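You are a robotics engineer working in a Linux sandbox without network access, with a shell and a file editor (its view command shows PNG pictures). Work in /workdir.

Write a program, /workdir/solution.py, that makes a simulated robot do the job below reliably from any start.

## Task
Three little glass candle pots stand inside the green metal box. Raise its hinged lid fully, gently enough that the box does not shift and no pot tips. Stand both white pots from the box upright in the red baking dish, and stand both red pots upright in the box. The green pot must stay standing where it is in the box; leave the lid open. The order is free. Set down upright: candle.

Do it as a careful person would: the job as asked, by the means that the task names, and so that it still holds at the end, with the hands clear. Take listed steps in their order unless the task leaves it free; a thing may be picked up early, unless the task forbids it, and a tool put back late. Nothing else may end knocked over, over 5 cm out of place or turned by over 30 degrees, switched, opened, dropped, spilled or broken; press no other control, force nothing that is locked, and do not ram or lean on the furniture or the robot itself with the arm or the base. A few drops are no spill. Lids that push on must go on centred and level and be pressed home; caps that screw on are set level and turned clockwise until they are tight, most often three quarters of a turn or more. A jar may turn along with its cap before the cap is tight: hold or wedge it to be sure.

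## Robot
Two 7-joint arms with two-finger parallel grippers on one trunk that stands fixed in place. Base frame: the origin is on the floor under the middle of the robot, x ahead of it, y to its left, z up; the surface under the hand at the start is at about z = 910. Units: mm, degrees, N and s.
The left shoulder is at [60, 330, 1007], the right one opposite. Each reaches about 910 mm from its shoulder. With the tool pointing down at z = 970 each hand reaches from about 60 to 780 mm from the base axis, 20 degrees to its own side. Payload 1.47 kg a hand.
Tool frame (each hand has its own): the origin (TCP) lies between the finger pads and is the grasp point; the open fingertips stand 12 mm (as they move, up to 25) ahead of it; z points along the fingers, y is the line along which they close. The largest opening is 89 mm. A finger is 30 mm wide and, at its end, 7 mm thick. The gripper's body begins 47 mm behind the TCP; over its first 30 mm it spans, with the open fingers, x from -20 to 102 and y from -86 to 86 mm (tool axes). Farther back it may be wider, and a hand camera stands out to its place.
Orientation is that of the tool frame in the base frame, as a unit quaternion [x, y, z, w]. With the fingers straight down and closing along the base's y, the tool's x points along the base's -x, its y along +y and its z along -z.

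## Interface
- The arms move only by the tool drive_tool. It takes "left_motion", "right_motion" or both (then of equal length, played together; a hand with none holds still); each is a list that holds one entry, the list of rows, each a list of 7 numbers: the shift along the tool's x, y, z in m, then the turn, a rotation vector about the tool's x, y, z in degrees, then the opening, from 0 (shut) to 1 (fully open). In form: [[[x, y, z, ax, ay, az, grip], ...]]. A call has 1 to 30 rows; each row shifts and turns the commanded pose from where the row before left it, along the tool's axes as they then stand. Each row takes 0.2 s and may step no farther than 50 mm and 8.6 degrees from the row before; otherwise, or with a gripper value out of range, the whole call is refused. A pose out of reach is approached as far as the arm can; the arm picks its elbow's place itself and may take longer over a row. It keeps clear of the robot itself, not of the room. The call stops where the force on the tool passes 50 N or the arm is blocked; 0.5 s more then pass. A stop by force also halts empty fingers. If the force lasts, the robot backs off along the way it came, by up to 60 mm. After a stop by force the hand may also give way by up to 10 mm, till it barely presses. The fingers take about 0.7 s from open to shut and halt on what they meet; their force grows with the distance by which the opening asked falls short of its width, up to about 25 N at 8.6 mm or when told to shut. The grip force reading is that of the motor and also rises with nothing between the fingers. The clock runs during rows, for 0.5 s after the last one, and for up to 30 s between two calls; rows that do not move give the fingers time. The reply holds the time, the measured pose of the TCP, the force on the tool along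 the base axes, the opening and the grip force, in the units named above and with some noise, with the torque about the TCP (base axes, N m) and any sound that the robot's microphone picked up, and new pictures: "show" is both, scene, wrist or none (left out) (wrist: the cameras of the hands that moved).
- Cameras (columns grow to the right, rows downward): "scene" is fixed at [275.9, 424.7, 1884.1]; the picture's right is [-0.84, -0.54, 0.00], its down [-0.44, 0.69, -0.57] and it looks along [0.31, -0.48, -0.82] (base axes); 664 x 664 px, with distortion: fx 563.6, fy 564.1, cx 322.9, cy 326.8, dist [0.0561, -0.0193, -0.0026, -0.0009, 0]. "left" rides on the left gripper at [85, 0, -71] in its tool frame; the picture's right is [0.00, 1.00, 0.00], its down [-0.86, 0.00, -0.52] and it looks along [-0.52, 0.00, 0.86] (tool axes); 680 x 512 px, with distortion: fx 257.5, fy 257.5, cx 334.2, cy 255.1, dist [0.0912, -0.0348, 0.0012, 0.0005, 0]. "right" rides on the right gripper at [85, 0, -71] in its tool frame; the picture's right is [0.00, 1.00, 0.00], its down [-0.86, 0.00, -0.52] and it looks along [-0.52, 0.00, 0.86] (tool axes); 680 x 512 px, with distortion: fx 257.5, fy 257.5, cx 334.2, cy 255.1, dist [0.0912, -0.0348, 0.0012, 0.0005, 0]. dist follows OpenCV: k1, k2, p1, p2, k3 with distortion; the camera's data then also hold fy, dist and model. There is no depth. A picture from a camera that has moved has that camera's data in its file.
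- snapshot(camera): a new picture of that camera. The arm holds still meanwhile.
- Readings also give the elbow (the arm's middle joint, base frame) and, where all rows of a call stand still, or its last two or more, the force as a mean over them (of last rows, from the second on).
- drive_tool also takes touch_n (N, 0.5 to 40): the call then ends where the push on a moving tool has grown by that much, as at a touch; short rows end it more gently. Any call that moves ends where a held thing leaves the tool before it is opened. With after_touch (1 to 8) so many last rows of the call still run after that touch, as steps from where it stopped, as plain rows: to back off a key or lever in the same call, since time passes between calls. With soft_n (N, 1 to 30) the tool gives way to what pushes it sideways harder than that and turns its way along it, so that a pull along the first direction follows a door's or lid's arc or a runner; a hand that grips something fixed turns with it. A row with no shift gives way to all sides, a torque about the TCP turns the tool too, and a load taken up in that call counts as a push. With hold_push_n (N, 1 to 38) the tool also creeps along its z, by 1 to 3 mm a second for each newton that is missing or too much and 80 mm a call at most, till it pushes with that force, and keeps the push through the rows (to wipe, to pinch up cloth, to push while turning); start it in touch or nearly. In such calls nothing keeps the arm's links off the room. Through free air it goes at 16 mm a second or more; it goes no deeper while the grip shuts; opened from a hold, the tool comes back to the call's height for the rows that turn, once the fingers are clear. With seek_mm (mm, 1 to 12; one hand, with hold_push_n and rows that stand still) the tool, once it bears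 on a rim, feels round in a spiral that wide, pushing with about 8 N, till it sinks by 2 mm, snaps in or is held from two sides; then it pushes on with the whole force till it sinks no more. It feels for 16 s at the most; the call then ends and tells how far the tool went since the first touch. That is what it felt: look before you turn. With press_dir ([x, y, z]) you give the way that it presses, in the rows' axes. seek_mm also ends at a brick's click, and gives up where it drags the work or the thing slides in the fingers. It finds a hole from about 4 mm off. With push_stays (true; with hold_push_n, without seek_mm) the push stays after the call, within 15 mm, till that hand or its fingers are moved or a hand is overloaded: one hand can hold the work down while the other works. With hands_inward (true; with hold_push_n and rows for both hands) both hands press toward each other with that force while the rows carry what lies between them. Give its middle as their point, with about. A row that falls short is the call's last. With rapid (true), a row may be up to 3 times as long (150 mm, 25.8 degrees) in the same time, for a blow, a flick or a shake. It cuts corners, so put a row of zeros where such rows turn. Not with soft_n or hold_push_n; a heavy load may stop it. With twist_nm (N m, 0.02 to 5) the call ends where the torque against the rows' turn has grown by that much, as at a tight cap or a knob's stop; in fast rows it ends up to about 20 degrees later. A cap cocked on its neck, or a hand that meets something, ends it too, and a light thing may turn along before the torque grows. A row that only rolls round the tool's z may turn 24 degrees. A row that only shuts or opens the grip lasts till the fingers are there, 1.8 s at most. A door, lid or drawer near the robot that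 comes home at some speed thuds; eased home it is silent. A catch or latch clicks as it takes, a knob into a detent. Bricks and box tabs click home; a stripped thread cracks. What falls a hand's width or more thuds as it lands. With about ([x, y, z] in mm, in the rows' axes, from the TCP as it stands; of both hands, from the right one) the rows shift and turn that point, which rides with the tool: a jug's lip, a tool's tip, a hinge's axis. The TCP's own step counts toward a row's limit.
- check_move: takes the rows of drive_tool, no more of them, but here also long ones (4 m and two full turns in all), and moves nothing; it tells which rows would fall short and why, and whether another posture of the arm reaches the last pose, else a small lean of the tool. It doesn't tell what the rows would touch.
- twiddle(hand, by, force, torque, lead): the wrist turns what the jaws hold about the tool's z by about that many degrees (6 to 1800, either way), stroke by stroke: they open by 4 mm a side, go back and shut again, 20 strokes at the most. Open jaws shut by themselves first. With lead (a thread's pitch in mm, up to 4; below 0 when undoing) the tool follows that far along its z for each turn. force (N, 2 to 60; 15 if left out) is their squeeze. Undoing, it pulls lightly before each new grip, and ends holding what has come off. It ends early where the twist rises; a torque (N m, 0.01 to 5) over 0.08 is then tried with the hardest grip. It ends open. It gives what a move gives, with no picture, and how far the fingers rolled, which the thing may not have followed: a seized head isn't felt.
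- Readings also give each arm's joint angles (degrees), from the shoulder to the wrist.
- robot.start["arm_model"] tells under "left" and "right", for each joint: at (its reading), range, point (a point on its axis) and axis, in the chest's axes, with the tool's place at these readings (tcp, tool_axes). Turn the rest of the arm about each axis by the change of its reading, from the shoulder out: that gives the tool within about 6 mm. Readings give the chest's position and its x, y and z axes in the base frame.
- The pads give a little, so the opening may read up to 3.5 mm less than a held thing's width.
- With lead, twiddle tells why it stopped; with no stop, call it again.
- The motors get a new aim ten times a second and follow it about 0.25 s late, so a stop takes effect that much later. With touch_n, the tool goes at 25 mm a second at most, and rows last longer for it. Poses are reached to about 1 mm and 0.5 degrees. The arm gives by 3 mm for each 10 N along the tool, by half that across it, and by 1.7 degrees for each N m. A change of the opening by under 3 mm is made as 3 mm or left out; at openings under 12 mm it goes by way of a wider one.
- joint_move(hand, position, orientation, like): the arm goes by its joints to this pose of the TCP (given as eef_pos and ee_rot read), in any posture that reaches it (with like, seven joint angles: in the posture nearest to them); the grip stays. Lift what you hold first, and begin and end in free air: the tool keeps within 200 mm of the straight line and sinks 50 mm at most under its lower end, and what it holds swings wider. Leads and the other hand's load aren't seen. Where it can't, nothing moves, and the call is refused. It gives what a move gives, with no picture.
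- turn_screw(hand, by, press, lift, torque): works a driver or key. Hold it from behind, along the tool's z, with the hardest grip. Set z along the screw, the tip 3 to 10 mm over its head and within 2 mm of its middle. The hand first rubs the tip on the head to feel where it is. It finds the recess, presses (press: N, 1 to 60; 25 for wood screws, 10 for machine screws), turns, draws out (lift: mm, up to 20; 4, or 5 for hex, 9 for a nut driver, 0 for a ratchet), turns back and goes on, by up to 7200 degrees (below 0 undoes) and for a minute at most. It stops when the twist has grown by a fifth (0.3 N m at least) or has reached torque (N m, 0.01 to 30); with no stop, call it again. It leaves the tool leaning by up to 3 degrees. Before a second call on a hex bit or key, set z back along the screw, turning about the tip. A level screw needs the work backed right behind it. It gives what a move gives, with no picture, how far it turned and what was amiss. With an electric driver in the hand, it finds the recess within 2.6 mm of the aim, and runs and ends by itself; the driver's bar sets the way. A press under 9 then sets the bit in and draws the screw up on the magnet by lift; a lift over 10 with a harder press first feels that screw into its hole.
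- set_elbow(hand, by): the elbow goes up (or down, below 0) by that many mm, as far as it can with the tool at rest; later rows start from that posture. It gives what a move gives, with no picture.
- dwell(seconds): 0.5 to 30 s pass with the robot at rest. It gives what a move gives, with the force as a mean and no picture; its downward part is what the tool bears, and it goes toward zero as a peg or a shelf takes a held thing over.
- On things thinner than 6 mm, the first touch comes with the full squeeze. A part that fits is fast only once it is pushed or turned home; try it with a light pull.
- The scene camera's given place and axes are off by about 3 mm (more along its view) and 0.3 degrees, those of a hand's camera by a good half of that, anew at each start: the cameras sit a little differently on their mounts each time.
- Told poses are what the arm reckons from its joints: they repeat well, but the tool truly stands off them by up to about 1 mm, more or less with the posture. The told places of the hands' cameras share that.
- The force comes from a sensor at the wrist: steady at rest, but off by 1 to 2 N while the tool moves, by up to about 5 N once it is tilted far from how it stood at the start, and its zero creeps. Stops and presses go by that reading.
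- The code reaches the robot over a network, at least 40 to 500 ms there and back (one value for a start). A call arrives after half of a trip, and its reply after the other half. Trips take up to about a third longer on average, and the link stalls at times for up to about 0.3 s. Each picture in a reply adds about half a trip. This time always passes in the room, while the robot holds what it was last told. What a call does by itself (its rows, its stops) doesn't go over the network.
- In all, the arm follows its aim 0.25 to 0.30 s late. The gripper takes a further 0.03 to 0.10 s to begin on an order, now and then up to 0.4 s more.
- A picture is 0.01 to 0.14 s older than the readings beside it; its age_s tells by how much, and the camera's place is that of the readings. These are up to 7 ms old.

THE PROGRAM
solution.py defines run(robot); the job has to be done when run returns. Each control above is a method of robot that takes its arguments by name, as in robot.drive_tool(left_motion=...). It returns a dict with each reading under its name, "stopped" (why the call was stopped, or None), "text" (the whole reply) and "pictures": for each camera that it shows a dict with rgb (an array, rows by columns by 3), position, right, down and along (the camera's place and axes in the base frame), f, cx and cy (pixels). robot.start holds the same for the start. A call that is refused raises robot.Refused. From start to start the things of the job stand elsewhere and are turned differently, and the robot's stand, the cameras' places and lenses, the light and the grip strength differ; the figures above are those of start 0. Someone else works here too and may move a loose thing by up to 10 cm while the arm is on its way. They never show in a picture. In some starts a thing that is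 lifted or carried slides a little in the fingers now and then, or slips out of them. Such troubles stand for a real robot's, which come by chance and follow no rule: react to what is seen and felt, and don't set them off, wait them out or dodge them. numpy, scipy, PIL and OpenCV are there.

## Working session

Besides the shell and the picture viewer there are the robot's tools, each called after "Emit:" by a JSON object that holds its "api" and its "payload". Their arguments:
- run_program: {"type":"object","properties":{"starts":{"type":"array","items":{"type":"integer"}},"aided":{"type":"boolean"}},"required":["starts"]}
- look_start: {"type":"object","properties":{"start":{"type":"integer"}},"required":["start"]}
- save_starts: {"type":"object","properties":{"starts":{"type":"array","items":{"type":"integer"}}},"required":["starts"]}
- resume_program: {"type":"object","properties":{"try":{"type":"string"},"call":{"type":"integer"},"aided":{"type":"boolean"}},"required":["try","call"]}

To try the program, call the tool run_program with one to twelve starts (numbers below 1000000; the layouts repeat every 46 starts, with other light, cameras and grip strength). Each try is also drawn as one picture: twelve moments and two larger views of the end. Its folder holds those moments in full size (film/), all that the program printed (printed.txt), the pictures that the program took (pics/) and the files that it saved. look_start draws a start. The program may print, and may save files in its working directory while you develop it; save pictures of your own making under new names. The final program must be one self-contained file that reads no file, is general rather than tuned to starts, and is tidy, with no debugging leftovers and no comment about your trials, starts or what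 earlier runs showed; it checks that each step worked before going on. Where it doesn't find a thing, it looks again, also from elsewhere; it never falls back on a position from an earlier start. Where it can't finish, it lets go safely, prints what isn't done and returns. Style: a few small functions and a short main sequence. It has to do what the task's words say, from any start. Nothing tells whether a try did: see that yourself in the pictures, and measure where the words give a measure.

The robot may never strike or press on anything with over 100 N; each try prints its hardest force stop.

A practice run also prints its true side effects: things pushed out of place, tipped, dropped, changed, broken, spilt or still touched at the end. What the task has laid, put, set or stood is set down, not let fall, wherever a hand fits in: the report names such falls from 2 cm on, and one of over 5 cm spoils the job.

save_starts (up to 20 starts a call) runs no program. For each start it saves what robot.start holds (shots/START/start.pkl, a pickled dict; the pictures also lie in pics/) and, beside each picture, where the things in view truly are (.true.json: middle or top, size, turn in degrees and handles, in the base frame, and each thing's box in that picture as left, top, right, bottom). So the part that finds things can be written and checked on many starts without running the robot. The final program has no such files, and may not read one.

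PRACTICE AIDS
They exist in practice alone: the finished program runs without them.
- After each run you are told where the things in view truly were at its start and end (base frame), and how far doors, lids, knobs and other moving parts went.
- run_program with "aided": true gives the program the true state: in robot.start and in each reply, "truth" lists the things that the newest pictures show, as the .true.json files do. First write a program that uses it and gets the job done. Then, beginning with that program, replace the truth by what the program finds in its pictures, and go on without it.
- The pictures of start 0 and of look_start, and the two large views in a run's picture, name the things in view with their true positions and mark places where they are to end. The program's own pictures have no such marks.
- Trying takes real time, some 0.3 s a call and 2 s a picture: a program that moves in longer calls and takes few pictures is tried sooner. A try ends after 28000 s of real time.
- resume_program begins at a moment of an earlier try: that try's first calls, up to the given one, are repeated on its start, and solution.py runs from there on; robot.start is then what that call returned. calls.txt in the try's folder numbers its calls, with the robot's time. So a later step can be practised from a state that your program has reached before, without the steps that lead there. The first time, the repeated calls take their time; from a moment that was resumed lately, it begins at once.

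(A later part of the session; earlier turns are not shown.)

View /workdir/dev/slips_l.png

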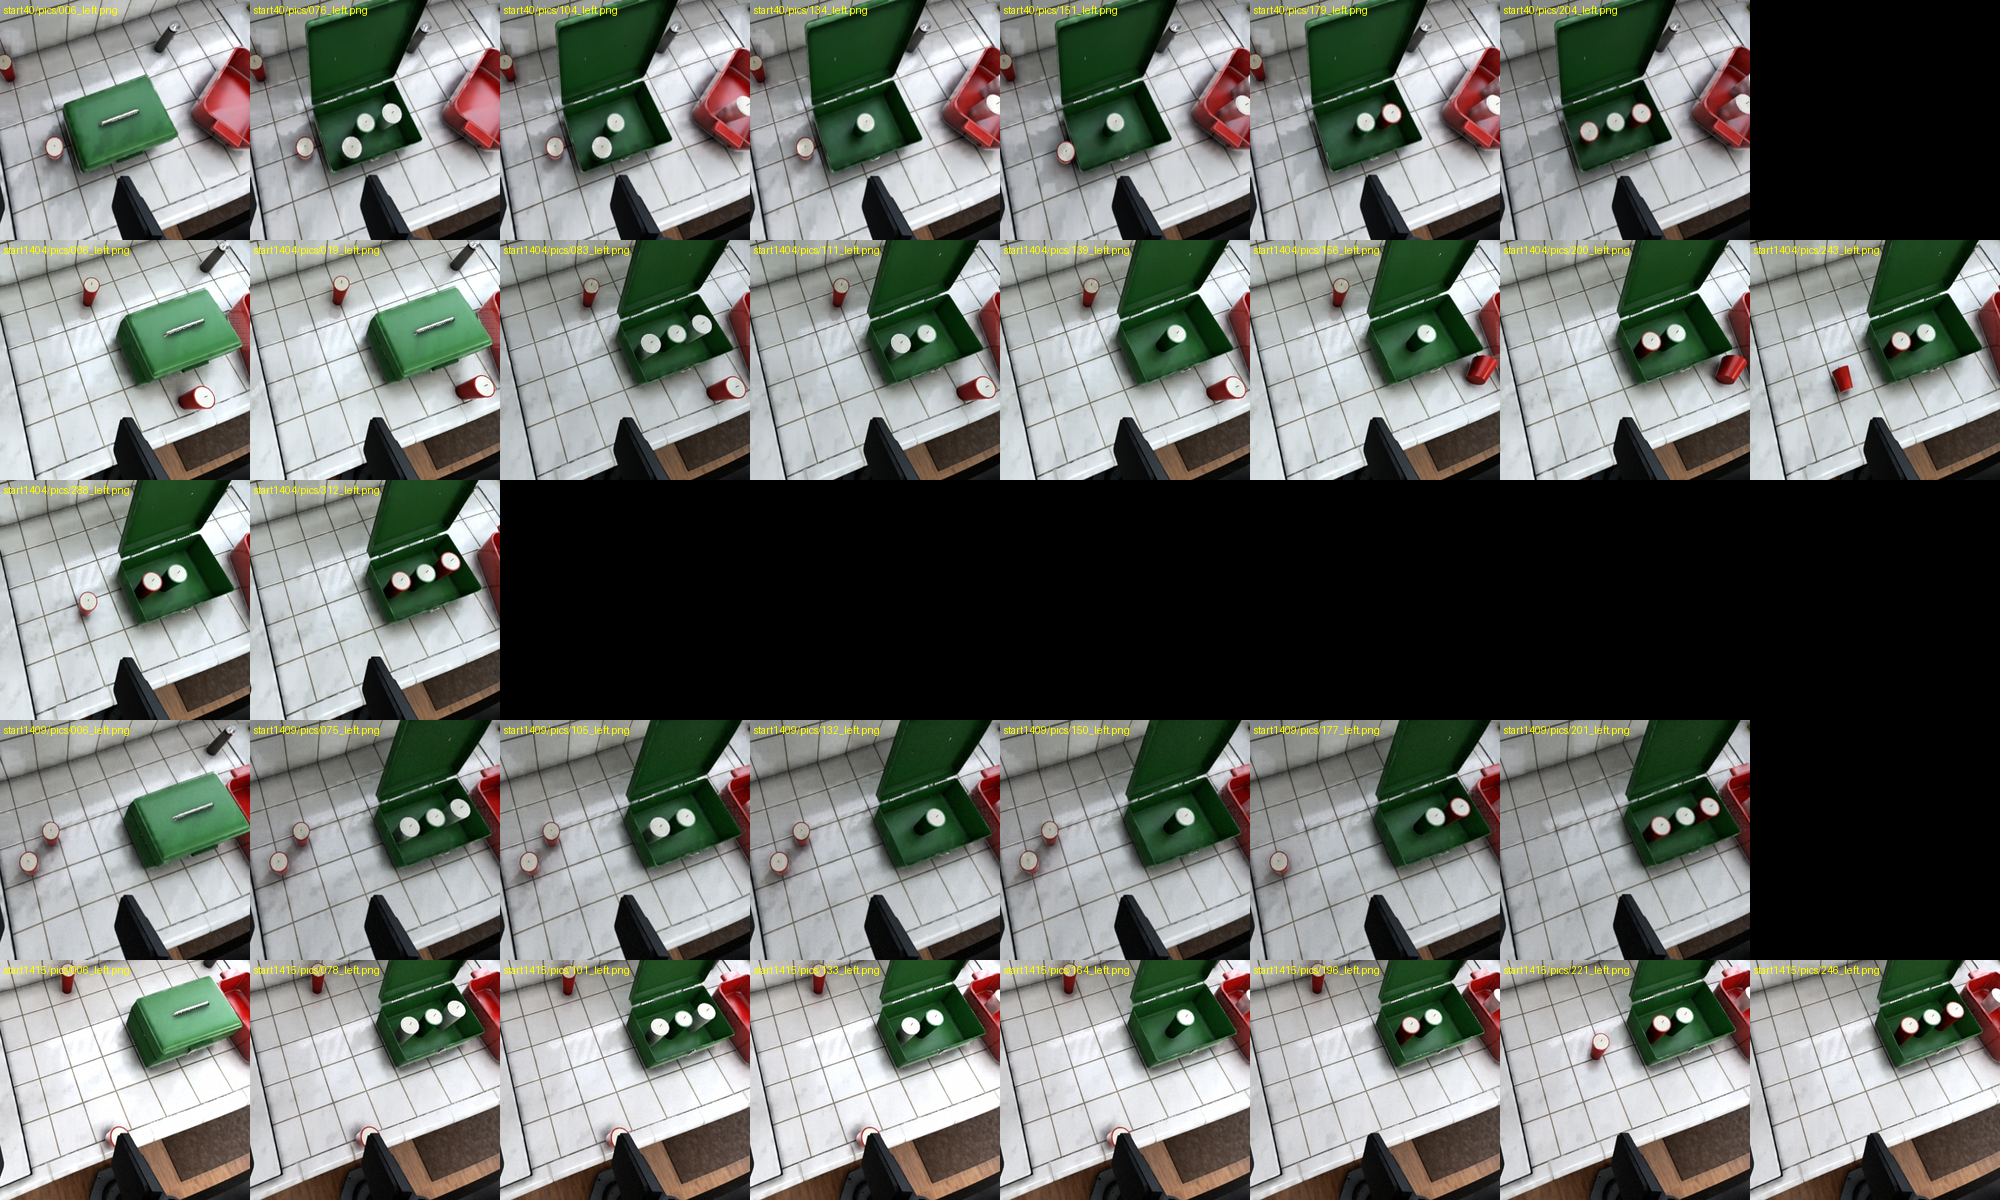

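View /workdir/dev/slips_r.png

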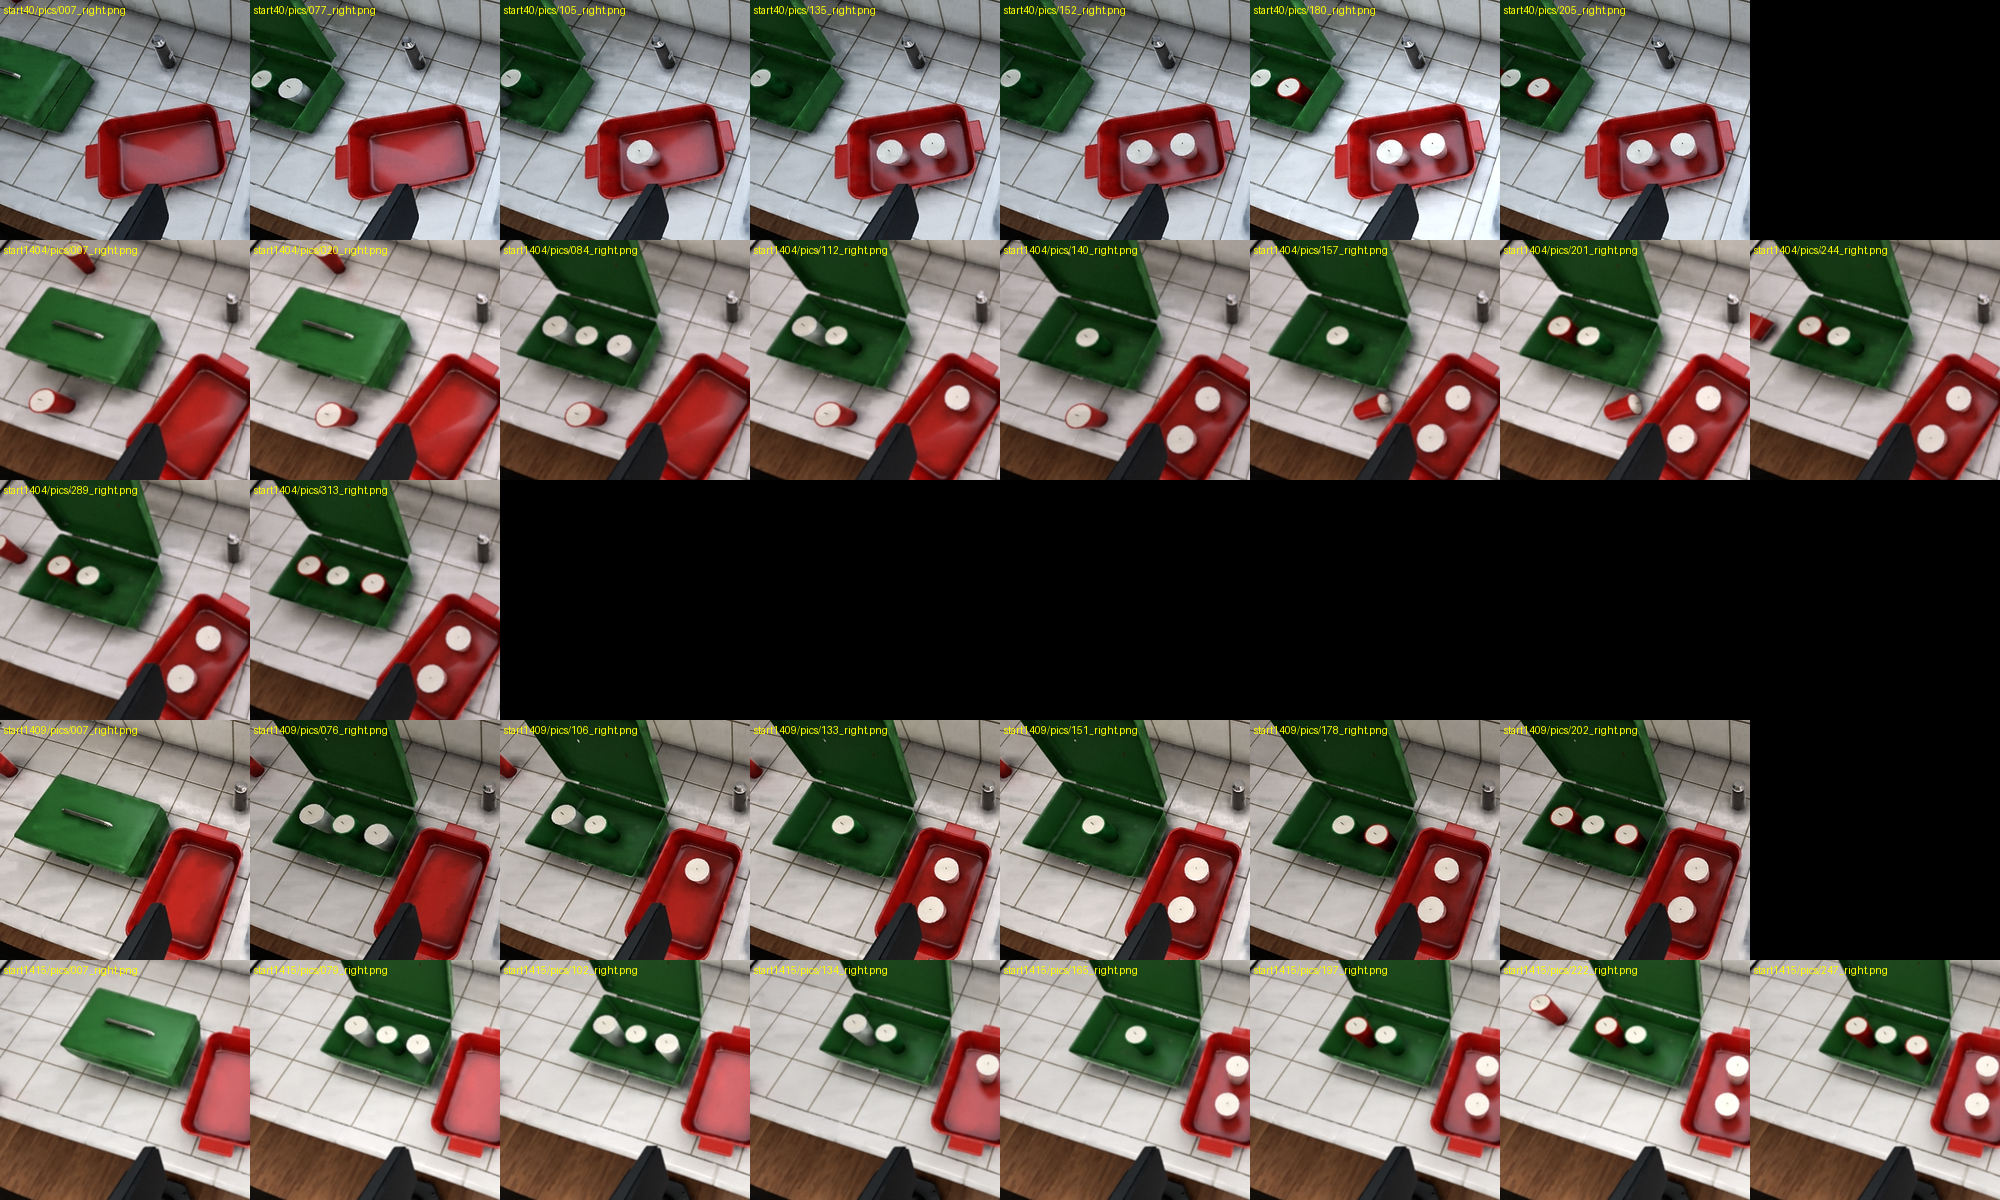

